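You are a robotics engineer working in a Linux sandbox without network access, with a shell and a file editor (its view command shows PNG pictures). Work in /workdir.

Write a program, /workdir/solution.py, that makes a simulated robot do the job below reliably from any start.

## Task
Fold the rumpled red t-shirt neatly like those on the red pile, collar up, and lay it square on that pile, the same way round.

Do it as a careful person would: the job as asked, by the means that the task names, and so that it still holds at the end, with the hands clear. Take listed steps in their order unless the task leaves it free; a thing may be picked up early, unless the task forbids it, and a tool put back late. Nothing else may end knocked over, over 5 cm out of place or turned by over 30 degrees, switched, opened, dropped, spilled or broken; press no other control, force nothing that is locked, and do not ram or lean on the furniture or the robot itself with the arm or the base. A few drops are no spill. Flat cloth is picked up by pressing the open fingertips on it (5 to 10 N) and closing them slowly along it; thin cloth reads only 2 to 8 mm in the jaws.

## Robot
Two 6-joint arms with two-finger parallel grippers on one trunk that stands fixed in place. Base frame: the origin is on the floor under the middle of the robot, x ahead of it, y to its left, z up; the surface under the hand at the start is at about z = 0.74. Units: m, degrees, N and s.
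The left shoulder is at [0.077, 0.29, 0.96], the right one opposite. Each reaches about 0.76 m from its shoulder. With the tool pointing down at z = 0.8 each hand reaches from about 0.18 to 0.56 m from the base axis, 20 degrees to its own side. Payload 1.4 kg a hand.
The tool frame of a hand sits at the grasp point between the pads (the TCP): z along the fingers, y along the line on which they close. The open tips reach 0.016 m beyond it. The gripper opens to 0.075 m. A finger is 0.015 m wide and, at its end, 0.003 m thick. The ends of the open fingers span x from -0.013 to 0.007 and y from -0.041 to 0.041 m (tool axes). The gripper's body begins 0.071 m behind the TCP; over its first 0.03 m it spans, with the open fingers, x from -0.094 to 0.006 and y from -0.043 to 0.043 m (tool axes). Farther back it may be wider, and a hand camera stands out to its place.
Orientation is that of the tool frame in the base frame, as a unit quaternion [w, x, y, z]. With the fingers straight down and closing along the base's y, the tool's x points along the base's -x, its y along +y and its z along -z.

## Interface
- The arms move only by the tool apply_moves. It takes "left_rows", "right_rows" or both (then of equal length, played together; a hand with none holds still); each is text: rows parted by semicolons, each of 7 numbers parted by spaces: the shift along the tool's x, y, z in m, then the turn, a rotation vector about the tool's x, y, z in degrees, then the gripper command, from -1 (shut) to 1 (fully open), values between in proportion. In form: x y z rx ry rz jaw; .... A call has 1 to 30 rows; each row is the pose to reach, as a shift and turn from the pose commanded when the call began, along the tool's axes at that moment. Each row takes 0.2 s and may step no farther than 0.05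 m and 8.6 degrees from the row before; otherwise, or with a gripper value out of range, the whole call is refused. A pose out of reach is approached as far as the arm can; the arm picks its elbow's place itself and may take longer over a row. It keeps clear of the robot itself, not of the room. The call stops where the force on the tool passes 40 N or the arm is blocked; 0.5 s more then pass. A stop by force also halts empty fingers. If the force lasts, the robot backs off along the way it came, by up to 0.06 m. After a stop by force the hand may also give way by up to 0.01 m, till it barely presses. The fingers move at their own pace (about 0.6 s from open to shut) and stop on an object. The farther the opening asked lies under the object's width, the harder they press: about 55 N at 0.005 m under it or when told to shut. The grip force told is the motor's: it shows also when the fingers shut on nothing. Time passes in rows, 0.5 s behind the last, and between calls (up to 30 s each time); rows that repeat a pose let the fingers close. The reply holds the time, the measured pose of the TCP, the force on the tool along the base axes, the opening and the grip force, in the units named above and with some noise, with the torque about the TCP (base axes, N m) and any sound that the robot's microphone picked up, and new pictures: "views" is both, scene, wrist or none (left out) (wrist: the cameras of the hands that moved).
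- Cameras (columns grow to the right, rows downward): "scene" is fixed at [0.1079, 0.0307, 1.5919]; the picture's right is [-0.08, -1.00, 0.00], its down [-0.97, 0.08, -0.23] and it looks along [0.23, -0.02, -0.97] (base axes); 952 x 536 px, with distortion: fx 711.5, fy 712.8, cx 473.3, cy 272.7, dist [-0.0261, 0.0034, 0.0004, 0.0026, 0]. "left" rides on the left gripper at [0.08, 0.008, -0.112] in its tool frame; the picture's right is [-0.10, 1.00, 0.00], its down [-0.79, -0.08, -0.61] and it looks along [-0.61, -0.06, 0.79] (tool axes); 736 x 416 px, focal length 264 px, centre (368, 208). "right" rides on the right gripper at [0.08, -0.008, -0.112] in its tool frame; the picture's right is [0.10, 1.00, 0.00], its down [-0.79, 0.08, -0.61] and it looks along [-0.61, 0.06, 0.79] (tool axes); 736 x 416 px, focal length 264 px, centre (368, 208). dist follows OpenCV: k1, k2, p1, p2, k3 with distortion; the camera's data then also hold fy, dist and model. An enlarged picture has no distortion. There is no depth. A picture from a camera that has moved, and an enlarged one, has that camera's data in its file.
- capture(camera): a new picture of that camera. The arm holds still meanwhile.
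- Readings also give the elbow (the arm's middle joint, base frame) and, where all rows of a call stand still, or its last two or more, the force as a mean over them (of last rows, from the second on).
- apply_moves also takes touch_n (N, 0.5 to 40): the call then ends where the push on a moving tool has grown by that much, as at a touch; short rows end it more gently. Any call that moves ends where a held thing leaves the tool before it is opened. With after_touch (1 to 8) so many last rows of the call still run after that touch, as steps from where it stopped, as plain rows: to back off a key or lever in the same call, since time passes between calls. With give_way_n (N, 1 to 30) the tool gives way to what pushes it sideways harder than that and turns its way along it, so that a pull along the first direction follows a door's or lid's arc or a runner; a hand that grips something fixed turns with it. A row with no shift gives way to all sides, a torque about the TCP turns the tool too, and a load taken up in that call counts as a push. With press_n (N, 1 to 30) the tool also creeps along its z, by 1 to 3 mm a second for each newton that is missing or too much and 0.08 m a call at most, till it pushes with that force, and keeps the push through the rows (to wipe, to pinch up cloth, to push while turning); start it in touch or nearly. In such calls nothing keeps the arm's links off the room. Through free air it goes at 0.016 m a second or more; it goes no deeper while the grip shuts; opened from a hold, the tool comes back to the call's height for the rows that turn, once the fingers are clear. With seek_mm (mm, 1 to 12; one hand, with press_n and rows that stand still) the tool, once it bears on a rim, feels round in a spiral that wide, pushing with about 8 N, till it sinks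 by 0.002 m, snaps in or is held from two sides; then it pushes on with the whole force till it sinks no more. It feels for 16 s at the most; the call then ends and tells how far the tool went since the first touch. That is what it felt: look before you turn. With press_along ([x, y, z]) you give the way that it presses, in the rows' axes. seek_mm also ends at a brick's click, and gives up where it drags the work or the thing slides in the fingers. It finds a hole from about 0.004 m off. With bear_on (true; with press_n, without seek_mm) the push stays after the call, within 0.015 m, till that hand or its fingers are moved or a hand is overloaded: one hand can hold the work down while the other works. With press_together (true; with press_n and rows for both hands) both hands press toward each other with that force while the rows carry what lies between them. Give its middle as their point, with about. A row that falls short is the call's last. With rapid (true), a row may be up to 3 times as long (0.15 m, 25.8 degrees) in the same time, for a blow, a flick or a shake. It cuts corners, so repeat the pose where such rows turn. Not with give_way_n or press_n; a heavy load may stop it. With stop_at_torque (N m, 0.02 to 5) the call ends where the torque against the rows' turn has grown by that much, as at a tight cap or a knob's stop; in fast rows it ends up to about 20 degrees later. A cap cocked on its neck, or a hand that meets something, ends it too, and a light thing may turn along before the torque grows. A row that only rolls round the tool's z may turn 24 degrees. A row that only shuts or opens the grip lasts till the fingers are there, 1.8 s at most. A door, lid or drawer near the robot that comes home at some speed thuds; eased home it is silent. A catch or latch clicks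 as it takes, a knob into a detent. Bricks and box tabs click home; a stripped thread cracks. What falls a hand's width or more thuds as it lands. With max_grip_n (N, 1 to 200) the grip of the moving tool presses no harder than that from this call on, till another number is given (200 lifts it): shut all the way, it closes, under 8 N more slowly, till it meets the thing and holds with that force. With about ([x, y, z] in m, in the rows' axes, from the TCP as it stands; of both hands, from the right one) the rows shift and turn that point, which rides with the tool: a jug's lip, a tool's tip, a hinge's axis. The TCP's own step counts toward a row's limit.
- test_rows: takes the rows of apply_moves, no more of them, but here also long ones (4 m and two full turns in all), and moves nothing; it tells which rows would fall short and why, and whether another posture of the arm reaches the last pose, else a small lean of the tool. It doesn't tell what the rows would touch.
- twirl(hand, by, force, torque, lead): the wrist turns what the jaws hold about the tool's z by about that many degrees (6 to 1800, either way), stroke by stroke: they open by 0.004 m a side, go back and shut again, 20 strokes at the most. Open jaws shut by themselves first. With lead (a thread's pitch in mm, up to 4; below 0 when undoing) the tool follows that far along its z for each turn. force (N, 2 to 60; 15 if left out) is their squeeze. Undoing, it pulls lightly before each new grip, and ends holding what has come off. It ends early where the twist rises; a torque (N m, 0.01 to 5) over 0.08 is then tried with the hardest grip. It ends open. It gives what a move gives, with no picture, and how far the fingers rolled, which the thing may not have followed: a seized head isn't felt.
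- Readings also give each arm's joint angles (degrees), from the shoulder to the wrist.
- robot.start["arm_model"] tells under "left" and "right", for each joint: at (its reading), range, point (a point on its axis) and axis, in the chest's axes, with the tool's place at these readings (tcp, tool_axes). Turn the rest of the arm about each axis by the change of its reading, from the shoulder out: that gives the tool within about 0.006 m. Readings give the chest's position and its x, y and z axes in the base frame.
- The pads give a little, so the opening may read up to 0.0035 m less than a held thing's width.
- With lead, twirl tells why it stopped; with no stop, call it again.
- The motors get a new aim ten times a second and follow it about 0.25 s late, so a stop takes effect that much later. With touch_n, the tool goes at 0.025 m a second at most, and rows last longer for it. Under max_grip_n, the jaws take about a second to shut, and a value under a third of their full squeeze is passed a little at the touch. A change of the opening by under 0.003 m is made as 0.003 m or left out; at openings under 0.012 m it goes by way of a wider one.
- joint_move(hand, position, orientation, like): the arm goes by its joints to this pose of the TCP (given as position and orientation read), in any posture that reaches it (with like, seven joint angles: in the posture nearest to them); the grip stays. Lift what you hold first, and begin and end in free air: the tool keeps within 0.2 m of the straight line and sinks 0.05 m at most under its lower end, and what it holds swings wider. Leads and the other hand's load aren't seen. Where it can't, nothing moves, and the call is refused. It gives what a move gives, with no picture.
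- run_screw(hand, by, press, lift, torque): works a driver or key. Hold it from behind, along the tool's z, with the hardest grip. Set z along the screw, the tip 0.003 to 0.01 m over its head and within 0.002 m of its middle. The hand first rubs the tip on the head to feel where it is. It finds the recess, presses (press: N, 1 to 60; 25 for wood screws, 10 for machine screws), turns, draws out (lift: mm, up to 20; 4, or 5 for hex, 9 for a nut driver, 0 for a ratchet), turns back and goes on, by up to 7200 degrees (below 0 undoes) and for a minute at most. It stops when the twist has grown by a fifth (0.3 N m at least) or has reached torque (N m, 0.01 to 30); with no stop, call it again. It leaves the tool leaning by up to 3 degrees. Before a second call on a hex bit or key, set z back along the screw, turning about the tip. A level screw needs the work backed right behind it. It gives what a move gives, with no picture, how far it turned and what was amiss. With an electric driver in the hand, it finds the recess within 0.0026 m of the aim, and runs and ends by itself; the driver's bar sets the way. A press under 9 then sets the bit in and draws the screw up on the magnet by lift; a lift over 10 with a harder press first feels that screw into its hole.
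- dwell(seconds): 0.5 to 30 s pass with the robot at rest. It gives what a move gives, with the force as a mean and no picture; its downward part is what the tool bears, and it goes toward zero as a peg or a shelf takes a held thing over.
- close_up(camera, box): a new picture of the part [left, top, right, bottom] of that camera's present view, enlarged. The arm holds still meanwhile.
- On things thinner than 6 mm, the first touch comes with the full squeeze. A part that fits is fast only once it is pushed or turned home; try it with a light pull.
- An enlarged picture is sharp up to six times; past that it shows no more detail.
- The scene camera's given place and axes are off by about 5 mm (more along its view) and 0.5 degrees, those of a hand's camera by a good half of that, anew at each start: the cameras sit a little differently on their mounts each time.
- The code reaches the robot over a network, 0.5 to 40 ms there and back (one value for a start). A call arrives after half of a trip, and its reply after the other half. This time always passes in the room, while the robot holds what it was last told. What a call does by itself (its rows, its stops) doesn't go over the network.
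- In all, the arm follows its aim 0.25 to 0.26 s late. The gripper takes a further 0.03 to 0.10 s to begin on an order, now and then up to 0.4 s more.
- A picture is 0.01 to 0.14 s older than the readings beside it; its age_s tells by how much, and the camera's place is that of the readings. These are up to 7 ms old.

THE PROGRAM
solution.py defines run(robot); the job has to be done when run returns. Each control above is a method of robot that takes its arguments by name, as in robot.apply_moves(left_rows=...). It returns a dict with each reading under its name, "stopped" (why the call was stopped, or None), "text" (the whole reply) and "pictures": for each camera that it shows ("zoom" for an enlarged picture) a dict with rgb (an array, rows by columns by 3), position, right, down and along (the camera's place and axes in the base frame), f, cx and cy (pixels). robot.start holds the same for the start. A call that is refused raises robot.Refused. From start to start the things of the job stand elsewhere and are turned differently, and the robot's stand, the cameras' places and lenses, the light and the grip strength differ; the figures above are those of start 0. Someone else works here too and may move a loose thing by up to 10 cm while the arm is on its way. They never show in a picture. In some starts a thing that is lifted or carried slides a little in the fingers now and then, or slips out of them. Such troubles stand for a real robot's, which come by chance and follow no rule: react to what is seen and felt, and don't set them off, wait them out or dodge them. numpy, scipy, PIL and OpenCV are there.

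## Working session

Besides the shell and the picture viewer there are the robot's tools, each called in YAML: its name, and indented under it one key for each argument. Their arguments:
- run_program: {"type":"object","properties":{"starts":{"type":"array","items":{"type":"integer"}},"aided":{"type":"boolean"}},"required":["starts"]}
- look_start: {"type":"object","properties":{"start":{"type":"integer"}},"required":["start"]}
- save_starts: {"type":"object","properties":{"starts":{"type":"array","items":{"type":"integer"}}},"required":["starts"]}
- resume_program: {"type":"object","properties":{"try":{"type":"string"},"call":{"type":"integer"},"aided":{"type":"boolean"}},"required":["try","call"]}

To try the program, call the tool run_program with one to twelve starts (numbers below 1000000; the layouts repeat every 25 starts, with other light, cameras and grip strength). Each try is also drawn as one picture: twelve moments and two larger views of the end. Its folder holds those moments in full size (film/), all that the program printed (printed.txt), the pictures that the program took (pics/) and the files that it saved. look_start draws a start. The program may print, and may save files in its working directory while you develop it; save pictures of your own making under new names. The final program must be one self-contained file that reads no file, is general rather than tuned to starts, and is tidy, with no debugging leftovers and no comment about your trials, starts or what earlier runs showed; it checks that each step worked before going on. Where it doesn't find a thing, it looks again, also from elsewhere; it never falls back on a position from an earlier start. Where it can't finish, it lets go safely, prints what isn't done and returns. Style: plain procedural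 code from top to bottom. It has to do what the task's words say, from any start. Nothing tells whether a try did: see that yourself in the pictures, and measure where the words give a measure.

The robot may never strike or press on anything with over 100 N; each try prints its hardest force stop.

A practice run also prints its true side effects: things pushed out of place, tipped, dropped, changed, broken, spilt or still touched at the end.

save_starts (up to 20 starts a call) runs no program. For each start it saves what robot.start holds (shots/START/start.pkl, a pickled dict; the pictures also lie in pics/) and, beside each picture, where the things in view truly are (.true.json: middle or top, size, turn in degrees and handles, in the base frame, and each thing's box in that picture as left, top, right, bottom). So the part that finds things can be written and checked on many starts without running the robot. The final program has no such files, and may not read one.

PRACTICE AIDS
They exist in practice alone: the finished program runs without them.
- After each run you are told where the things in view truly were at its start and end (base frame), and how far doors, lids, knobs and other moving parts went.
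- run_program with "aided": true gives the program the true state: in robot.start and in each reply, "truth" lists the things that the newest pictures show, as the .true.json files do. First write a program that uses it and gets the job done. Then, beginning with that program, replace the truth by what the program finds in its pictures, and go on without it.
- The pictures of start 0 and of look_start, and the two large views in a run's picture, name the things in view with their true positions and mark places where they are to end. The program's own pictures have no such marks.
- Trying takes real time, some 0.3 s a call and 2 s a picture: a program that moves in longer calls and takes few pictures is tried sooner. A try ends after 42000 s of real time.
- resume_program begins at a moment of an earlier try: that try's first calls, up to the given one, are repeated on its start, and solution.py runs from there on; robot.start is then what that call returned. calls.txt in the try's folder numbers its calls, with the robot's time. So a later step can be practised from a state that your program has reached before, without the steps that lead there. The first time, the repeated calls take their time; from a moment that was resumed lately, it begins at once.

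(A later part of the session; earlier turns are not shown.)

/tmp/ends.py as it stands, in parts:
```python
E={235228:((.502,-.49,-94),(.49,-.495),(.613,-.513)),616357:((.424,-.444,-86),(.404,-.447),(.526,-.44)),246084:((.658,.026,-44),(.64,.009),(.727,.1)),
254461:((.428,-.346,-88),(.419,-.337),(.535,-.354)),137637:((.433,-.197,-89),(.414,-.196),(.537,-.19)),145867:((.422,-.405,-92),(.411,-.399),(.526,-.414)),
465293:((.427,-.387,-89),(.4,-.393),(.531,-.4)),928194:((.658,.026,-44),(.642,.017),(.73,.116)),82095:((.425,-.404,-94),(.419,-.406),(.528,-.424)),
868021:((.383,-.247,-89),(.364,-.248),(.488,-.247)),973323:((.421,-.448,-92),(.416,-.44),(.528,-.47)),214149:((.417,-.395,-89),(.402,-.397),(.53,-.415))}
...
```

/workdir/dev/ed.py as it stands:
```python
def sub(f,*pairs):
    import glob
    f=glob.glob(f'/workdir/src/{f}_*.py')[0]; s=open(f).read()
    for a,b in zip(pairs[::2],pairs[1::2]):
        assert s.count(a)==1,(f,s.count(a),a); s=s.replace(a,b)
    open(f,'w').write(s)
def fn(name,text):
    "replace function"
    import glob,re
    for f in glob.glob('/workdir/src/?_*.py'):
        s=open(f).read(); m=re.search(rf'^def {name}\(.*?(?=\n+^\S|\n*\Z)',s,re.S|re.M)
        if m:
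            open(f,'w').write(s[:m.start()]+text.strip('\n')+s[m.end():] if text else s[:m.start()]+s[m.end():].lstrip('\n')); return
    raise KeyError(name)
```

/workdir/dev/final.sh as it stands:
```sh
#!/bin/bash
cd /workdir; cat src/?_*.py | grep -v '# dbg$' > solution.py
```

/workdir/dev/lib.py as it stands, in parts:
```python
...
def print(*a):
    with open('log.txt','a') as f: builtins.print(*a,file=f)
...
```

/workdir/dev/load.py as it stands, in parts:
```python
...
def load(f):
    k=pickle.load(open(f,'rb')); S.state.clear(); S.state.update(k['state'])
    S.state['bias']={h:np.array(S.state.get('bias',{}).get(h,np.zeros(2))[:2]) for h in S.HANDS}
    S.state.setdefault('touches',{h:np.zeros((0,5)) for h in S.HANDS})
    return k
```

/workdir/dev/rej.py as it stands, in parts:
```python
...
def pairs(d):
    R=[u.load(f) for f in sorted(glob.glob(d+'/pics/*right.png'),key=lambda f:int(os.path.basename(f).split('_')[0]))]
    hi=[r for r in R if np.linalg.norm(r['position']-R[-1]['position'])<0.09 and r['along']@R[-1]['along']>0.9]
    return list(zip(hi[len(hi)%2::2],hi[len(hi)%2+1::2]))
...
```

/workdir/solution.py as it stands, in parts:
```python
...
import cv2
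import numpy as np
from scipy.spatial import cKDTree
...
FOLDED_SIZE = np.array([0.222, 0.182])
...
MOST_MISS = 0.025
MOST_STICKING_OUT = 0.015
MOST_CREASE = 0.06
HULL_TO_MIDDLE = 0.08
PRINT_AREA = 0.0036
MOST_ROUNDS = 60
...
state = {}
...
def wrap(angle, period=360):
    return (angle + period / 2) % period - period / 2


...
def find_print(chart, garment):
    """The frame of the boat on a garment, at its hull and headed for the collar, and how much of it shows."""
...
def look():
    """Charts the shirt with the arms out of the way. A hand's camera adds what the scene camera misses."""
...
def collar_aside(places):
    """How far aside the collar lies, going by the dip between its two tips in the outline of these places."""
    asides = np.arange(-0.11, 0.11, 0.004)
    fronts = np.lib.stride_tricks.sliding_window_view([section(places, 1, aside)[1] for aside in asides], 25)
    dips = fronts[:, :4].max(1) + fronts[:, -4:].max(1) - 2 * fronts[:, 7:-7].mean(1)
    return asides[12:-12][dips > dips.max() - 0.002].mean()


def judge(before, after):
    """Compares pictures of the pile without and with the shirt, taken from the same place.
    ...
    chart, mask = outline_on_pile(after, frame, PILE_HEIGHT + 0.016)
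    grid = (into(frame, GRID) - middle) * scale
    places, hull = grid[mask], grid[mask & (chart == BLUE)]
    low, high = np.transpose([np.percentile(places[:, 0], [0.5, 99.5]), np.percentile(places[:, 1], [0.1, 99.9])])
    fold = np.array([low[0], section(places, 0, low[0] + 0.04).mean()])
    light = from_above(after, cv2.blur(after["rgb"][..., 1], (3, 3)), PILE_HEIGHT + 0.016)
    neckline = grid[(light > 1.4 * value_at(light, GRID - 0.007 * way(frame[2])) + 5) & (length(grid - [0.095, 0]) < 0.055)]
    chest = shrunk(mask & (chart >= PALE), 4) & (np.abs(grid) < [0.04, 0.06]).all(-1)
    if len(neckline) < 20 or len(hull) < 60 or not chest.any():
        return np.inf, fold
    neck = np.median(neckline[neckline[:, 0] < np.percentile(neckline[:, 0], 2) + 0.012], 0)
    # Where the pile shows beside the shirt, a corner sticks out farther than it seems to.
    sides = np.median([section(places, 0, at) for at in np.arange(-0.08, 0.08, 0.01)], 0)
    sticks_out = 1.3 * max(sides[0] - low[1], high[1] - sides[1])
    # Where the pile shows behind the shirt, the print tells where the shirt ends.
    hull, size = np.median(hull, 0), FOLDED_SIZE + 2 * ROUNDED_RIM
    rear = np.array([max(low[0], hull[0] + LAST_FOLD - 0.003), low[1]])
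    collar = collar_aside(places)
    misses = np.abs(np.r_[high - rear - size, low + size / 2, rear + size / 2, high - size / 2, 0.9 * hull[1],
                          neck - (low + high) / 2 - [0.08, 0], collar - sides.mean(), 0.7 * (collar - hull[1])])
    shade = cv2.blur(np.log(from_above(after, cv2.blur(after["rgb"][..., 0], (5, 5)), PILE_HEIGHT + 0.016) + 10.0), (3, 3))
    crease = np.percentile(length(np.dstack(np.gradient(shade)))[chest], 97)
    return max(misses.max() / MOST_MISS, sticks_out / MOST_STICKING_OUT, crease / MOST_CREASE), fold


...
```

View /workdir/pics/a.png

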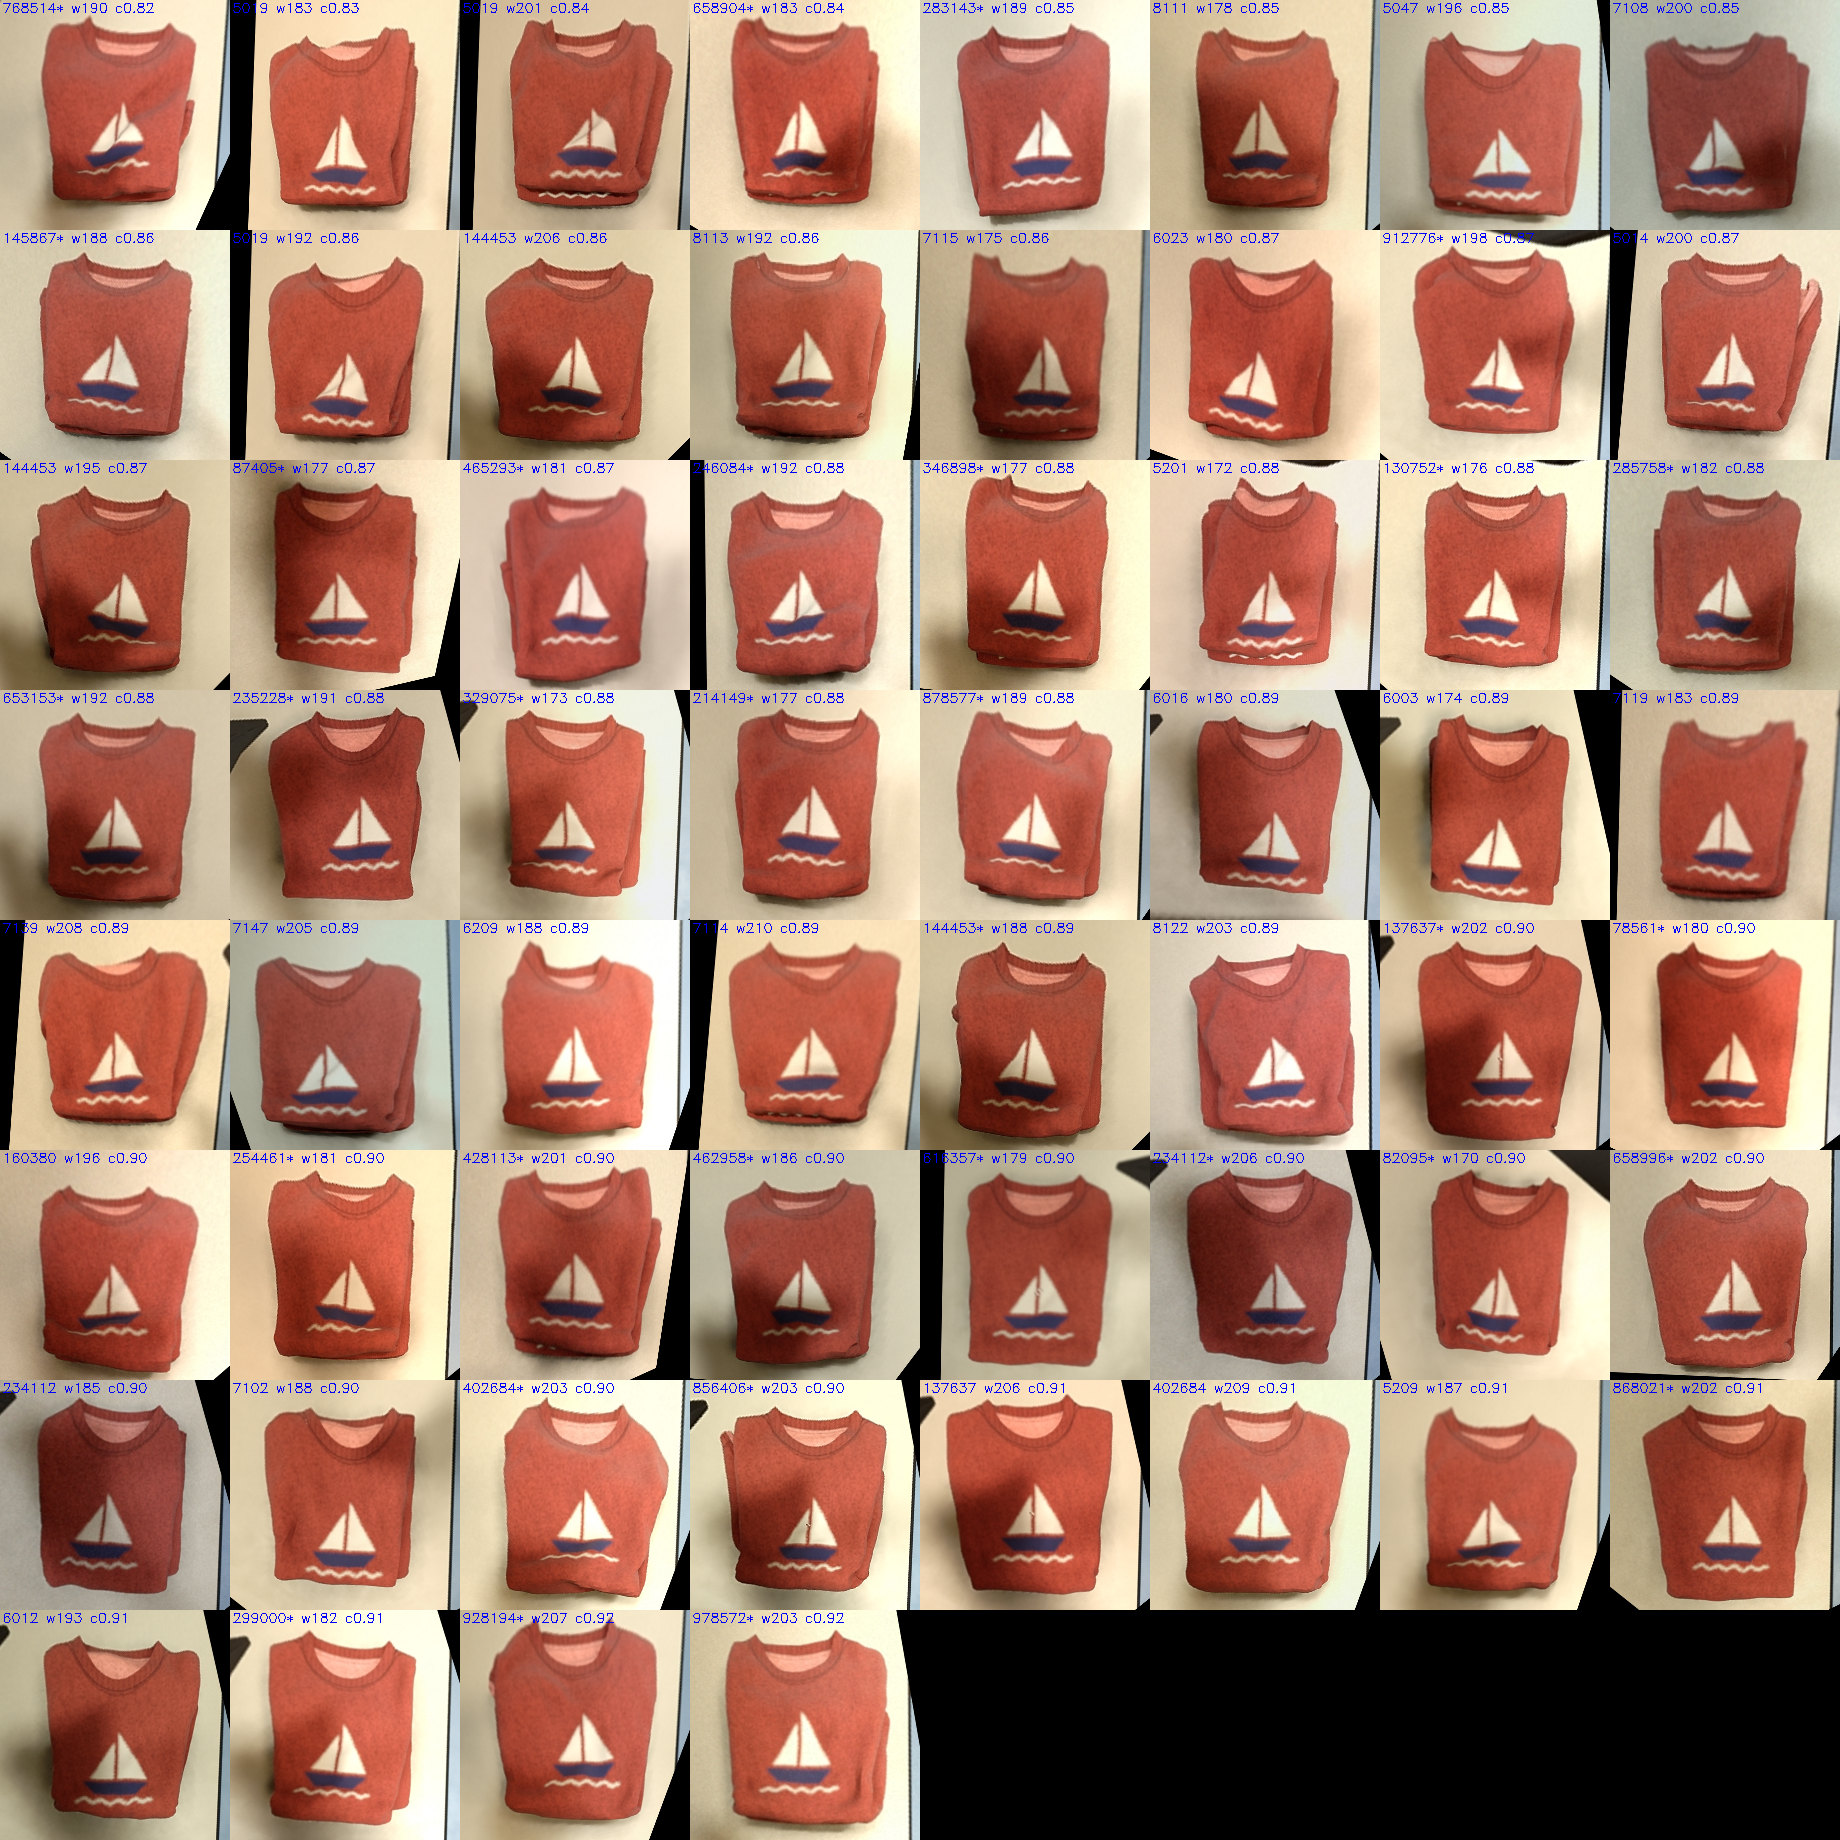

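```bash
cd /workdir; python3 - <<'E'
import sys; sys.path.insert(0,'dev')
from ed import *
sub('a','''MOST_CREASE = 0.06
''','''MOST_CREASE = 0.06
MOST_TWIST = 18
''')
sub('g','''    if len(neckline) < 20 or len(hull) < 60 or not chest.any():
''','''    laid = find_print(chart, mask)[0]
    if laid is None or len(neckline) < 20 or len(hull) < 60 or not chest.any():
''','''    collar = collar_aside(places)
    misses = np.abs(np.r_[high - rear - size, low''','''    # Shoulders that flare also droop, so they are wider than they seem.
    collar, flare = collar_aside(places), high[1] - low[1] - FOLDED_SIZE[1]
    misses = np.abs(np.r_[high - rear - size, flare, low''','''    return max(misses.max() / MOST_MISS, sticks_out / MOST_STICKING_OUT, crease / MOST_CREASE), fold
''','''    twist = abs(wrap(laid[2] - frame[2]))
    return max(misses.max() / MOST_MISS, sticks_out / MOST_STICKING_OUT, crease / MOST_CREASE, twist / MOST_TWIST), fold
''')
E
dev/final.sh; python3 /tmp/lint.py; diff /tmp/solution_073.py solution.py; cp solution.py /tmp/solution_074.py; timeout 400 python3 - <<'E'
import sys,pickle,types,numpy as np
M=[]
for f in ('/tmp/solution_073.py','/tmp/solution_074.py'):
    m=types.ModuleType('m'); exec(open(f).read(),m.__dict__); M.append(m)
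R=[]
for name,L,b,a,pile in pickle.load(open('/tmp/pairs.pkl','rb')):
    v=[]
    for m in M: m.state['pile']=pile; v.append(m.judge(b,a)[0])
    R.append(v)
    if v[0]<=0.85 and v[1]>max(v[0],0.75): print(name,'L%d'%L,'%.2f -> %.2f'%tuple(v))
R=np.array(R)
for t in (.75,.8,.85,.9,1): print(t,(R<=t).sum(0),'of',len(R))
E
```

```text
unused top ['run']
Counter({'pile': 26, 'offset': 20, 'table': 15, 'reply': 9, 'bias': 7, 'covered': 7, 'steps': 6, 'doubt': 5, 'touches': 4, 'robot': 4, 'left': 4, 'misfits': 4, 'right': 3, 'pile seen': 3, 'miss': 3, 'mounts': 2, 'in view': 2, 'shaken': 2, 'fold': 2, 'first red': 1})
longest [134, 135, 136, 136, 138, 139, 143, 149]
44a45
> MOST_TWIST = 18
1372c1373,1374
<     if len(neckline) < 20 or len(hull) < 60 or not chest.any():
---
>     laid = find_print(chart, mask)[0]
>     if laid is None or len(neckline) < 20 or len(hull) < 60 or not chest.any():
1381,1382c1383,1385
<     collar = collar_aside(places)
<     misses = np.abs(np.r_[high - rear - size, low + size / 2, rear + size / 2, high - size / 2, 0.9 * hull[1],
---
>     # Shoulders that flare also droop, so they are wider than they seem.
>     collar, flare = collar_aside(places), high[1] - low[1] - FOLDED_SIZE[1]
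>     misses = np.abs(np.r_[high - rear - size, flare, low + size / 2, rear + size / 2, high - size / 2, 0.9 * hull[1],
1386c1389,1390
<     return max(misses.max() / MOST_MISS, sticks_out / MOST_STICKING_OUT, crease / MOST_CREASE), fold
---
>     twist = abs(wrap(laid[2] - frame[2]))
>     return max(misses.max() / MOST_MISS, sticks_out / MOST_STICKING_OUT, crease / MOST_CREASE, twist / MOST_TWIST), fold
7139 L14 0.82 -> 1.06
7147 L22 0.81 -> 0.91
8122 L22 0.72 -> 0.84
137637 L12 0.74 -> 0.96
137637* L12 0.73 -> 0.79
928194* L19 0.77 -> 1.01
428113* L13 0.73 -> 0.77
856406* L6 0.60 -> 0.84
978572* L22 0.61 -> 0.83
234112* L12 0.72 -> 0.96
402684* L9 0.81 -> 0.84
658996* L21 0.57 -> 0.81
768514* L14 0.52 -> 0.95
0.75 [44 35] of 96
0.8 [46 38] of 96
0.85 [55 49] of 96
0.9 [60 51] of 96
1 [67 62] of 96
```

```bash
cd /workdir; cmp solution.py /tmp/solution_074.py && echo same; wc -l solution.py; ls runs | tail -20; grep -n "^def \|^import\|^from" solution.py | tail -60
```

```text
same
1493 solution.py
071_start878577
071_start912776
071_start955789
071_start978572
072_start30709
072_start30714
072_start30719
072_start955789
073_start130752
073_start144453
073_start234112
073_start283143
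073_start285758
073_start299000
073_start346898
073_start402684
073_start658996
073_start768514
073_start78561
073_start87405
573:def corrected(picture, tip, error):
580:def landing(picture, pixels):
587:def by_pile(picture, points, margin):
594:def register(hand, picture, chart):
630:def find_print(chart, garment):
645:def find_pile(picture):
656:def follow_pile(scene):
664:def feel_for_pile():
682:def search_pile(scene):
698:def find_table(scene, guess):
724:def survey():
746:def chart_beside_pile(picture):
751:def look():
774:def section(places, axis, at):
780:def describe(chart, mask):
796:def sections_in_view(shirt, frame, stations):
805:def straightened(shirt, stations):
817:def lack(room, scale=0.012):
822:def reach_cost(hand, points, height=0.0, yaw=None):
839:def pair_cost(left, right, height=0.0, yaw=None):
853:def frame_between(points):
858:def berth():
866:def plan(points, lay, side, next_grips, upper="left"):
902:def assign(pairs, yaw=None):
911:def grip_stance(points, yaw, opening, later, give=20, inward=(0, 0), floor=0):
929:def aim(chart, points, goals):
958:def gather(goals, middle, needs):
984:def grasp(shirt, points, goals, **needs):
991:def side_by_side(frame, height, span, tilts, rise=0.0):
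1004:def hold():
1012:def hang_and_lay(lay, end, side):
1033:def relay(shirt, points, yaw, opening, lay, side, end, **needs):
1048:def trailing_side(points, shirt):
1055:def follows(*steps):
1060:def cuff_of(shirt, sleeve):
1066:def rim_of(cloth, angle):
1072:def open_heap(shirt):
1098:def spread_by_cuffs(shirt):
1122:def smooth_by_hem(shirt):
1143:def shake_out(shirt):
1169:def draw_near(shirt):
1190:def fold_line(places, neck, side):
1199:def fold_sides(shirt):
1226:def as_strip(shirt):
1243:def slide_pile(goal):
1266:def within_reach(frame, height, span):
1275:def over_pile(target, span):
1281:def front_marks(chart, frame):
1292:def across_strip(fold, width):
1307:def carrying(path, tilts):
1312:def carry_to_pile(shirt, points, goals, target):
1340:def outline_on_pile(picture, frame, height):
1347:def collar_aside(places):
1355:def judge(before, after):
1393:def lay_on_pile(shirt):
1418:def lay_by_fold(fold, rims, floor):
1435:def double_back(shirt):
1443:def take_off_pile():
1452:def fold_and_stack():
1475:def run(robot):
```

```bash
cd /workdir; sed -n '/^def fold_and_stack/,$p' solution.py
```

```text
def fold_and_stack():
    """Takes the most advanced step that the shirt is ready for, till it lies neatly on the pile. Gives what is left undone, or None."""
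    for rounds_left in range(MOST_ROUNDS, 0, -1):
        shirt = look() or look()
        if shirt is None:
            return "the shirt was not found on the table"
        steps = [step for step in (lay_on_pile, fold_sides, smooth_by_hem, spread_by_cuffs, double_back, open_heap)
                 if state["steps"][-3:].count(step) < 2]
        taken = next((step for step in steps + [shake_out, draw_near] if step(shirt)), None)
        if state["misfits"] != 1 or taken is None:
            state["steps"].append(taken)
        if state["steps"][-2:] == [None, None]:
            return "the shirt lies out of the hands' reach"
        if not state["covered"]:
            continue
        print(f"The shirt lies on the pile, off by {state['miss']:.0%} of what is allowed.")
        if state["miss"] <= min(0.7 + 0.05 * state["steps"].count(lay_on_pile), 1):
            return None
        if rounds_left < 10 or not (take_off_pile() or take_off_pile()):
            return "the shirt is on the pile, but does not lie neatly" if state["miss"] > 1 else None
    return "the shirt is not folded and lies on the table"


def run(robot):
    state.clear()
    state.update({"robot": robot, "reply": robot.start, "offset": np.zeros(2), "bias": {hand: np.zeros(2) for hand in HANDS},
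                  "touches": {hand: np.zeros((0, 5)) for hand in HANDS},
                  "doubt": 0.015, "misfits": 0, "mounts": {}, "first red": {}, "covered": False, "steps": []})
    for hand in HANDS:
        state[hand] = measured(hand)
        picture, axes = robot.start["pictures"][hand], tool_axes(state[hand])[0]
        state["mounts"][hand] = (picture["position"] - state[hand][:3]) @ axes, camera_axes(picture) @ axes, picture["f"]
    if not survey():
        print("Not done: the pile of folded shirts was not found.")
        return
    home = state["pile"]
    slides = length(berth() - home) > 0
    undone = fold_and_stack()
    if slides and not (slide_pile(home) or slide_pile(home)):
        print("Not done: the pile is not back in its place.")
    park()
    print(f"Not done: {undone}." if undone else "Done: the shirt lies folded on the pile.")
```

```bash
cd /workdir; python3 - <<'E'
import random, os, calendar, time
used={int(d.split('start')[1]) for d in os.listdir('runs') if 'start' in d}
r=random.SystemRandom()
lay=r.sample([1,4,6,7,10,13,15,16,17,20,24],4)
out=[]
for l in lay:
    while True:
        s=r.randrange(1400,39000)*25+l
        if s not in used: break
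    out.append(s)
print(lay,out)
src=open('/tmp/solution_074.py').read()
stop=calendar.timegm((2027,1,3,5,40,0))
g=src.replace("import numpy as np","import time\nimport numpy as np",1)
g=g.replace("def fold_and_stack():",f'''def out_of_time():
    return time.time() - state["began"] > 9300 or {stop} < time.time() < {stop+3000}


def fold_and_stack():''',1)
g=g.replace('''        shirt = look() or look()
        if shirt is None:
            return "the shirt was not found on the table"''','''        if out_of_time():
            return "the time for this try is used up"
        shirt = look() or look()
        if shirt is None:
            return "the shirt was not found on the table"''',1)
g=g.replace('''        if rounds_left < 10 or not''','''        if out_of_time():
            return "the time for this try is used up"
        if rounds_left < 10 or not''',1)
g=g.replace('''state.update({"robot": robot,''','''state.update({"began": time.time(), "robot": robot,''',1)
open('solution.py','w').write(g)
E
diff /tmp/solution_074.py solution.py; python3 -c "import ast;ast.parse(open('/workdir/solution.py').read());import sys;sys.path.insert(0,'/workdir');import solution;print('ok')"
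```

```text
[7, 6, 15, 4] [69507, 765231, 755740, 314229]
8a9
> import time
1451a1453,1456
> def out_of_time():
>     return time.time() - state["began"] > 9300 or 1798954800 < time.time() < 1798957800
> 
> 
1454a1460,1461
>         if out_of_time():
>             return "the time for this try is used up"
1469a1477,1478
>         if out_of_time():
>             return "the time for this try is used up"
1477c1486
<     state.update({"robot": robot, "reply": robot.start, "offset": np.zeros(2), "bias": {hand: np.zeros(2) for hand in HANDS},
---
>     state.update({"began": time.time(), "robot": robot, "reply": robot.start, "offset": np.zeros(2), "bias": {hand: np.zeros(2) for hand in HANDS},
ok
```

run_program:
  starts: [69507,765231,755740,314229]

```text
start 69507: the program ran to its end; ended at 163 s after 106 calls; force stops 0; side effects: none; picture: runs/074_start69507/film.png
truly, at the start (base frame, m): red t-shirt middle [0.423, -0.193, 0.762], its own corners (two of the hem, then the upper outer ends) [[0.369, -0.208, 0.743], [0.428, -0.188, 0.742], [0.445, -0.26, 0.741], [0.399, -0.072, 0.742]], the middle of its top edge [0.474, -0.167, 0.742], 22% lying open; folded red t-shirt middle [0.433, -0.447, 0.771], turned -89.0 degrees; folded red t-shirt middle [0.444, -0.454, 0.75], turned -91.0 degrees
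truly, at the end (base frame, m): red t-shirt middle [0.417, -0.447, 0.799], its own corners (two of the hem, then the upper outer ends) [[0.465, -0.431, 0.789], [0.475, -0.451, 0.791], [0.466, -0.409, 0.798], [0.487, -0.501, 0.803]], the middle of its top edge [0.539, -0.438, 0.785], 27% lying open; bolt pack middle [0.33, -0.697, 0.748], turned -83.0 degrees; fuse pack middle [0.405, -0.697, 0.748], turned -95.0 degrees; folded red t-shirt middle [0.434, -0.449, 0.771], turned -84.0 degrees; flat card box right front ear middle [0.291, -0.87, 0.741], turned to -0.0 degrees (shut 90.0, open 0.0); folded red t-shirt middle [0.447, -0.45, 0.75], turned -87.0 degrees; flat card box inner wall middle [0.41, -0.807, 0.741], turned to -0.0 degrees (shut 90.0, open 0.0); balancer pack middle [0.485, -0.697, 0.749], turned -86.0 degrees; flat card box wall top middle [0.41, -0.838, 0.741], turned to -0.0 degrees (shut 90.0, open 0.0)
truly, parts that move: flat card box right front ear turns from 90 (shut) to 0 (open) degrees: -0 at the start, -0 to -0 on the way, -0 at the end; flat card box inner wall turns from 90 (shut) to 0 (open) degrees: -0 at the start, -0 to -0 on the way, -0 at the end; flat card box wall top turns from 90 (shut) to 0 (open) degrees: -0 at the start, -0 to -0 on the way, -0 at the end; flat card box front wall turns from 90 (shut) to 0 (open) degrees: -0 at the start, -0 to -0 on the way, -0 at the end; flat card box left front ear turns from 90 (shut) to 0 (open) degrees: -0 at the start, -0 to -0 on the way, -0 at the end; flat card box left side turns from 90 (shut) to 0 (open) degrees: -0 at the start, -0 to -0 on the way, -0 at the end
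The shirt lies on the pile, off by 60% of what is allowed.
Done: the shirt lies folded on the pile.

start 765231: the program ran to its end; ended at 504 s after 334 calls; force stops 0; side effects: none; picture: runs/074_start765231/film.png
truly, at the start (base frame, m): red t-shirt middle [0.376, -0.019, 0.762], its own corners (two of the hem, then the upper outer ends) [[0.321, -0.027, 0.743], [0.381, -0.015, 0.742], [0.39, -0.088, 0.741], [0.366, 0.103, 0.742]], the middle of its top edge [0.43, 0.001, 0.742], 22% lying open; folded red t-shirt middle [0.333, -0.297, 0.771], turned -89.0 degrees; folded red t-shirt middle [0.344, -0.304, 0.75], turned -91.0 degrees
truly, at the end (base frame, m): red t-shirt middle [0.322, -0.29, 0.796], its own corners (two of the hem, then the upper outer ends) [[0.41, -0.233, 0.803], [0.381, -0.306, 0.791], [0.399, -0.234, 0.805], [0.374, -0.282, 0.787]], the middle of its top edge [0.442, -0.283, 0.783], 28% lying open; bolt pack middle [0.23, -0.547, 0.748], turned -83.0 degrees; flat card box right front ear middle [0.191, -0.72, 0.741], turned to -0.0 degrees (shut 90.0, open 0.0); fuse pack middle [0.305, -0.547, 0.748], turned -95.0 degrees; flat card box inner wall middle [0.31, -0.657, 0.741], turned to -0.0 degrees (shut 90.0, open 0.0); flat card box wall top middle [0.31, -0.688, 0.741], turned to -0.0 degrees (shut 90.0, open 0.0); flat card box front wall middle [0.31, -0.719, 0.741], turned to -0.0 degrees (shut 90.0, open 0.0); balancer pack middle [0.385, -0.547, 0.749], turned -86.0 degrees; flat card box right side middle [0.191, -0.82, 0.741], turned to -0.0 degrees (shut 90.0, open 0.0); flat card box middle [0.31, -0.82, 0.741], turned -180.0 degrees; folded red t-shirt middle [0.332, -0.296,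 0.771], turned -89.0 degrees; folded red t-shirt middle [0.343, -0.304, 0.75], turned -91.0 degrees; flat card box right back ear middle [0.191, -0.92, 0.741], turned to 0.0 degrees (shut 90.0, open 0.0); flat card box left side middle [0.429, -0.82, 0.741], turned to -0.0 degrees (shut 90.0, open 0.0)
truly, parts that move: flat card box inner wall turns from 90 (shut) to 0 (open) degrees: -0 at the start, -0 to -0 on the way, -0 at the end; flat card box wall top turns from 90 (shut) to 0 (open) degrees: -0 at the start, -0 to -0 on the way, -0 at the end; flat card box front wall turns from 90 (shut) to 0 (open) degrees: -0 at the start, -0 to -0 on the way, -0 at the end; flat card box left front ear turns from 90 (shut) to 0 (open) degrees: -0 at the start, -0 to -0 on the way, -0 at the end; flat card box right front ear turns from 90 (shut) to 0 (open) degrees: -0 at the start, -0 to -0 on the way, -0 at the end; flat card box right side turns from 90 (shut) to 0 (open) degrees: -0 at the start, -0 to -0 on the way, -0 at the end; flat card box right back ear turns from 90 (shut) to 0 (open) degrees: 0 at the start, 0 to 0 on the way, 0 at the end; flat card box left side turns from 90 (shut) to 0 (open) degrees: -0 at the start, -0 to -0 on the way, -0 at the end
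The shirt lies on the pile, off by 136% of what is allowed.
The shirt lies on the pile, off by 94% of what is allowed.
The shirt lies on the pile, off by 46% of what is allowed.
Done: the shirt lies folded on the pile.

start 755740: the program ran to its end; ended at 118 s after 86 calls; force stops 0; side effects: none; picture: runs/074_start755740/film.png
truly, at the start (base frame, m): red t-shirt middle [0.371, -0.077, 0.762], its own corners (two of the hem, then the upper outer ends) [[0.325, -0.109, 0.743], [0.374, -0.07, 0.742], [0.415, -0.131, 0.741], [0.306, 0.028, 0.741]], the middle of its top edge [0.409, -0.033, 0.742], 22% lying open; folded red t-shirt middle [0.383, -0.347, 0.771], turned -89.0 degrees; folded red t-shirt middle [0.394, -0.354, 0.75], turned -91.0 degrees
truly, at the end (base frame, m): red t-shirt middle [0.374, -0.342, 0.797], its own corners (two of the hem, then the upper outer ends) [[0.446, -0.299, 0.785], [0.452, -0.38, 0.783], [0.417, -0.338, 0.793], [0.452, -0.368, 0.795]], the middle of its top edge [0.488, -0.355, 0.783], 26% lying open; bolt pack middle [0.28, -0.597, 0.748], turned -83.0 degrees; fuse pack middle [0.355, -0.597, 0.748], turned -95.0 degrees; flat card box right front ear middle [0.241, -0.77, 0.741], turned to -0.0 degrees (shut 90.0, open 0.0); flat card box inner wall middle [0.36, -0.707, 0.741], turned to -0.0 degrees (shut 90.0, open 0.0); flat card box wall top middle [0.36, -0.738, 0.741], turned to -0.0 degrees (shut 90.0, open 0.0); balancer pack middle [0.435, -0.597, 0.749], turned -86.0 degrees; flat card box front wall middle [0.36, -0.769, 0.741], turned to -0.0 degrees (shut 90.0, open 0.0); flat card box right side middle [0.241, -0.87, 0.741], turned to -0.0 degrees (shut 90.0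, open 0.0); folded red t-shirt middle [0.381, -0.347, 0.771], turned -88.0 degrees; folded red t-shirt middle [0.392, -0.354, 0.75], turned -91.0 degrees; flat card box middle [0.36, -0.87, 0.741], turned -180.0 degrees
truly, parts that move: flat card box inner wall turns from 90 (shut) to 0 (open) degrees: -0 at the start, -0 to -0 on the way, -0 at the end; flat card box wall top turns from 90 (shut) to 0 (open) degrees: -0 at the start, -0 to -0 on the way, -0 at the end; flat card box front wall turns from 90 (shut) to 0 (open) degrees: -0 at the start, -0 to -0 on the way, -0 at the end; flat card box right front ear turns from 90 (shut) to 0 (open) degrees: -0 at the start, -0 to -0 on the way, -0 at the end; flat card box right side turns from 90 (shut) to 0 (open) degrees: -0 at the start, -0 to -0 on the way, -0 at the end
The shirt lies on the pile, off by 68% of what is allowed.
Done: the shirt lies folded on the pile.

start 314229: the program ran to its end; ended at 313 s after 195 calls; force stops 0; side effects: none; picture: runs/074_start314229/film.png
truly, at the start (base frame, m): red t-shirt middle [0.395, -0.185, 0.762], its own corners (two of the hem, then the upper outer ends) [[0.348, -0.215, 0.743], [0.398, -0.179, 0.742], [0.436, -0.242, 0.741], [0.336, -0.077, 0.742]], the middle of its top edge [0.436, -0.144, 0.742], 22% lying open; folded red t-shirt middle [0.433, -0.447, 0.771], turned -89.0 degrees; folded red t-shirt middle [0.444, -0.454, 0.75], turned -91.0 degrees
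truly, at the end (base frame, m): red t-shirt middle [0.422, -0.443, 0.795], its own corners (two of the hem, then the upper outer ends) [[0.505, -0.38, 0.783], [0.514, -0.501, 0.796], [0.475, -0.437, 0.787], [0.493, -0.487, 0.803]], the middle of its top edge [0.534, -0.46, 0.783], 26% lying open; bolt pack middle [0.33, -0.697, 0.748], turned -83.0 degrees; fuse pack middle [0.405, -0.697, 0.748], turned -95.0 degrees; folded red t-shirt middle [0.43, -0.447, 0.771], turned -91.0 degrees; folded red t-shirt middle [0.441, -0.455, 0.75], turned -93.0 degrees; flat card box right front ear middle [0.291, -0.87, 0.741], turned to -0.0 degrees (shut 90.0, open 0.0); flat card box inner wall middle [0.41, -0.807, 0.741], turned to -0.0 degrees (shut 90.0, open 0.0); flat card box wall top middle [0.41, -0.838, 0.741], turned to -0.0 degrees (shut 90.0, open 0.0)
truly, parts that move: flat card box inner wall turns from 90 (shut) to 0 (open) degrees: -0 at the start, -0 to -0 on the way, -0 at the end; flat card box wall top turns from 90 (shut) to 0 (open) degrees: -0 at the start, -0 to -0 on the way, -0 at the end; flat card box right front ear turns from 90 (shut) to 0 (open) degrees: -0 at the start, -0 to -0 on the way, -0 at the end
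The shirt lies on the pile, off by 121% of what is allowed.
The shirt lies on the pile, off by 55% of what is allowed.
Done: the shirt lies folded on the pile.
```

```bash
cd /workdir; cp solution.py /tmp/solution_074_guard.py; cp /tmp/solution_074.py solution.py; cat /tmp/ends.py | tail -8; cat /tmp/tri.py; cat /tmp/close.py; sed -n 1,60p dev/fin2.py
```

```text
E[346898]=((0.427,-0.45,-92),(0.421,-0.45),(0.536,-0.469))
E[658996]=((0.383,-0.247,-89),(0.365,-0.249),(0.485,-0.251))
E[144453]=((0.483,-0.506,-92),(0.463,-0.494),(0.585,-0.517))
E[283143]=((0.433,-0.392,-87),(0.417,-0.393),(0.54,-0.385))
E[87405]=((0.43,-0.404,-86),(0.42,-0.403),(0.537,-0.381))
E[130752]=((0.383,-0.247,-89),(0.373,-0.24),(0.487,-0.242))
E[285758]=((0.431,-0.497,-90),(0.421,-0.492),(0.537,-0.506))
E[768514]=((0.658,0.026,-44),(0.639,0.013),(0.736,0.09))
"""Width of the laid shirt from two cameras, each referred to the bare pile, for several assumed rim heights"""
import os,sys,glob,numpy as np,cv2; sys.path[:0]=['/workdir','/workdir/dev','/tmp']; import u, solution as S
from ends import E
N=600; r=.3/N; g=np.stack(np.meshgrid((N/2-np.arange(N))*r,(N/2-np.arange(N))*r,indexing='ij'),-1)
def mask(p,rgb,P,h,k=1):
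    c,w,_=S.project(p,np.dstack([S.out_of(P,g),np.full((N,N),S.TABLE+h)]))
    im=cv2.remap(rgb,((c+.5)*k-.5).astype(np.float32),((w+.5)*k-.5).astype(np.float32),cv2.INTER_LINEAR).astype(float)+4
    red=np.log(im[...,0]/im[...,1])-.55*np.log(im[...,1]/im[...,2]); lvl=np.median(red[250:300,270:330]); out=np.median(red[:20]) if im[:20].min()>4 else 0
    m=((red>(lvl+min(out,.1))/2)).astype(np.uint8); m=cv2.morphologyEx(m,cv2.MORPH_OPEN,np.ones((5,5)))
    n,lab=cv2.connectedComponents(m); m=lab==lab[280,300]
    return m
def rims(m,a0,a1):
    rows=[i for i in range(N) if a0<g[i,0,0]<a1 and m[i].any()]
    return np.array([[g[i,m[i],1].min(),g[i,m[i],1].max()] for i in rows])*1000
for n in map(int,sys.argv[1:]):
    d=glob.glob(f'/workdir/runs/073_start{n}')[0]; P=np.array(E[n][0])+[0,0,90]
    key=lambda f:int(os.path.basename(f).split('_')[0])
    R=[u.load(f) for f in sorted(glob.glob(d+'/pics/*right.png'),key=key)]
    hi=[x for x in R if np.linalg.norm(x['position']-R[-1]['position'])<0.09 and x['along']@R[-1]['along']>0.9]
    sc=u.load(sorted(glob.glob(d+'/pics/*scene.png'),key=key)[1]); end=np.ascontiguousarray(cv2.imread(sorted(glob.glob(d+'/film/*.png'))[-1])[20:380,:,::-1])
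    for name,b,brgb,a,argb,k in (('hand',hi[-2],hi[-2]['rgb'],hi[-1],hi[-1]['rgb'],1),('scene',sc,sc['rgb'],sc,end,640/952)):
        B=rims(mask(b,brgb,P,.031),0.0,0.06); b0,b1=np.median(B,0)
        print(n,name,'eye',(np.r_[S.into(P,b['position'][:2]),b['position'][2]-.74]*1000).round(),'pile %.0f..%.0f (%.0f)'%(b0,b1,b1-b0),end=' | ')
        for h in (.04,.05,.06,.07):
            A=rims(mask(a,argb,P,h,k),-0.0,0.12); print('h%.0f: R %+.0f L %+.0f W %.0f'%(h*1000,b0-A[:,0].min(),A[:,1].max()-b1,A[:,1].max()-A[:,0].min()),end=' | ')
        print()
import sys,glob,os; sys.path[:0]=['/workdir','/workdir/dev','/tmp']
import numpy as np, cv2, u, solution as S
from ends import E
rows=[[],[]]
for n in map(int,sys.argv[1:]):
    d=glob.glob(f'/workdir/runs/073_start{n}')[0]
    R=[u.load(f) for f in sorted(glob.glob(d+'/pics/*right.png'),key=lambda f:int(os.path.basename(f).split('_')[0]))]
    hi=[r for r in R if np.linalg.norm(r['position']-R[-1]['position'])<0.09 and r['along']@R[-1]['along']>0.9]
    P=np.array(E[n][0])+[0,0,90]; N=360; r=0.36/N
    g=np.stack(np.meshgrid((N/2-np.arange(N))*r,(N/2-np.arange(N))*r,indexing='ij'),-1)
    for row,p,h in ((rows[0],hi[-2],.036),(rows[1],hi[-1],.05)):
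        if n%25 not in (9,14,19,22,12,21,1,2,13,0,6,10,16):
            S.state.update({'first red':{},'reply':{'right_width':0.0}}); S.HANDS=('right',); b=hi[-2]; b['kinds']=S.sort_colours(b,'right'); ch=S.chart_of(b,.042)
            P=min([S.ahead_of(f,.08) for f,k in (S.find_print(ch,q) for q in S.patches(ch>=S.PALE,0.012)) if k>0.6],key=lambda f:f[1])
        c,w,_=S.project(p,np.dstack([S.out_of(P,g),np.full((N,N),S.TABLE+h)]))
        im=cv2.remap(np.ascontiguousarray(p['rgb'][...,::-1]),c.astype(np.float32),w.astype(np.float32),cv2.INTER_CUBIC)
        for k in range(-150,151,25): cv2.line(im,(N//2+k,N-8),(N//2+k,N),(255,0,0),1)
        cv2.putText(im,str(n),(2,14),0,.55,(255,0,0),1); row.append(im)
cv2.imwrite('/workdir/pics/b.png',np.vstack([np.hstack(r) for r in rows]))
"""fin2.py glob: the film's last frame from above in the true pile's frame, large"""
import sys,glob; sys.path.insert(0,'/workdir'); sys.path.insert(0,'/workdir/dev'); sys.path.insert(0,'/tmp')
import numpy as np, cv2, solution as S, u
from ends import E
T=[]; N=450; r=0.3/N
for d in sorted(glob.glob(f'/workdir/runs/{sys.argv[1]}'),key=lambda s:int(s.split('start')[1])%25):
    n=int(d.split('start')[1]); P,mid,neck=map(np.array,E[n][:3]); P=P+[0,0,90]
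    sc=u.load(sorted(glob.glob(d+'/pics/*scene.png'))[-1]); end=cv2.imread(sorted(glob.glob(d+'/film/*.png'))[-1])[20:380]
    g=np.stack(np.meshgrid((N/2-np.arange(N))*r,(N/2-np.arange(N))*r,indexing='ij'),-1)
    c,w,_=S.project(sc,np.dstack([S.out_of(P,g),np.full((N,N),S.TABLE+.052)]))
    im=cv2.remap(end,((c+.5)*640/952-.5).astype(np.float32),((w+.5)*360/536-.5).astype(np.float32),cv2.INTER_CUBIC)
    px=lambda a,b:(int(N/2-b/r),int(N/2-a/r))
    for m,col in ((0,(0,255,0)),(.025,(255,255,0)),(-.025,(255,255,0))): cv2.rectangle(im,px(.1145+m,.0945+m),px(-.1145-m,-.0945-m),col,1)
    cv2.circle(im,px(*S.into(P,neck)),4,(255,0,0),-1); cv2.putText(im,f'{n} L{n%25}',(2,14),0,0.55,(255,0,0),1); T.append(im)
u.tile(T,4,'/workdir/pics/a.png')
```

```bash
cd /workdir; cat >> /tmp/ends.py <<'E'
E[69507]=((0.434,-0.449,-84),(0.417,-0.447),(0.539,-0.438))
E[765231]=((0.332,-0.296,-89),(0.322,-0.29),(0.442,-0.283))
E[755740]=((0.381,-0.347,-88),(0.374,-0.342),(0.488,-0.355))
E[314229]=((0.43,-0.447,-91),(0.422,-0.443),(0.534,-0.46))
E
sed -i "s/runs\/073_start{n}/runs\/07[345]_start{n}/" /tmp/tri.py /tmp/close.py
python3 dev/fin2.py '074_*'; python3 /tmp/close.py 314229 765231 69507 755740; python3 /tmp/tri.py 314229 765231 69507 755740; for d in runs/074_*; do echo $d; grep -ci "thud\|left the tool\|dropped" $d/calls.txt; done
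```

```text
314229 hand eye [-225.   93.  381.] pile -150..150 (300) | h40: R +0 L +0 W 300 | h50: R +0 L +0 W 300 | h60: R +0 L +0 W 300 | h70: R +0 L +0 W 300 | 
314229 scene eye [-233.  451.  840.] pile -96..86 (182) | h40: R +16 L +9 W 206 | h50: R +9 L +14 W 204 | h60: R +2 L +18 W 202 | h70: R -5 L +22 W 200 | 
765231 hand eye [-68.   4. 420.] pile -88..93 (180) | h40: R -2 L +14 W 193 | h50: R -4 L +12 W 188 | h60: R -7 L +8 W 182 | h70: R -9 L +6 W 178 | 
765231 scene eye [-304.  197.  824.] pile -90..87 (177) | h40: R +2 L +8 W 188 | h50: R -2 L +9 W 185 | h60: R -5 L +11 W 183 | h70: R -8 L +12 W 180 | 
69507 hand eye [ -1. 132. 421.] pile -117..34 (150) | h40: R +32 L +116 W 300 | h50: R +32 L +116 W 300 | h60: R +32 L +116 W 300 | h70: R +32 L +116 W 300 | 
69507 scene eye [-347.  461. 1162.] pile -73..106 (178) | h40: R +76 L +44 W 300 | h50: R -5 L +8 W 182 | h60: R -10 L +11 W 180 | h70: R -14 L +14 W 178 | 
755740 hand eye [-206.   14.  379.] pile -96..84 (180) | h40: R +8 L +14 W 201 | h50: R +4 L +11 W 195 | h60: R +0 L +9 W 190 | h70: R -4 L +6 W 183 | 
755740 scene eye [-205.  363.  851.] pile -78..100 (178) | h40: R +12 L +8 W 199 | h50: R +6 L +11 W 196 | h60: R +1 L +14 W 194 | h70: R -4 L +18 W 192 | 
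runs/074_start314229
0
runs/074_start69507
0
runs/074_start755740
0
runs/074_start765231
0
```

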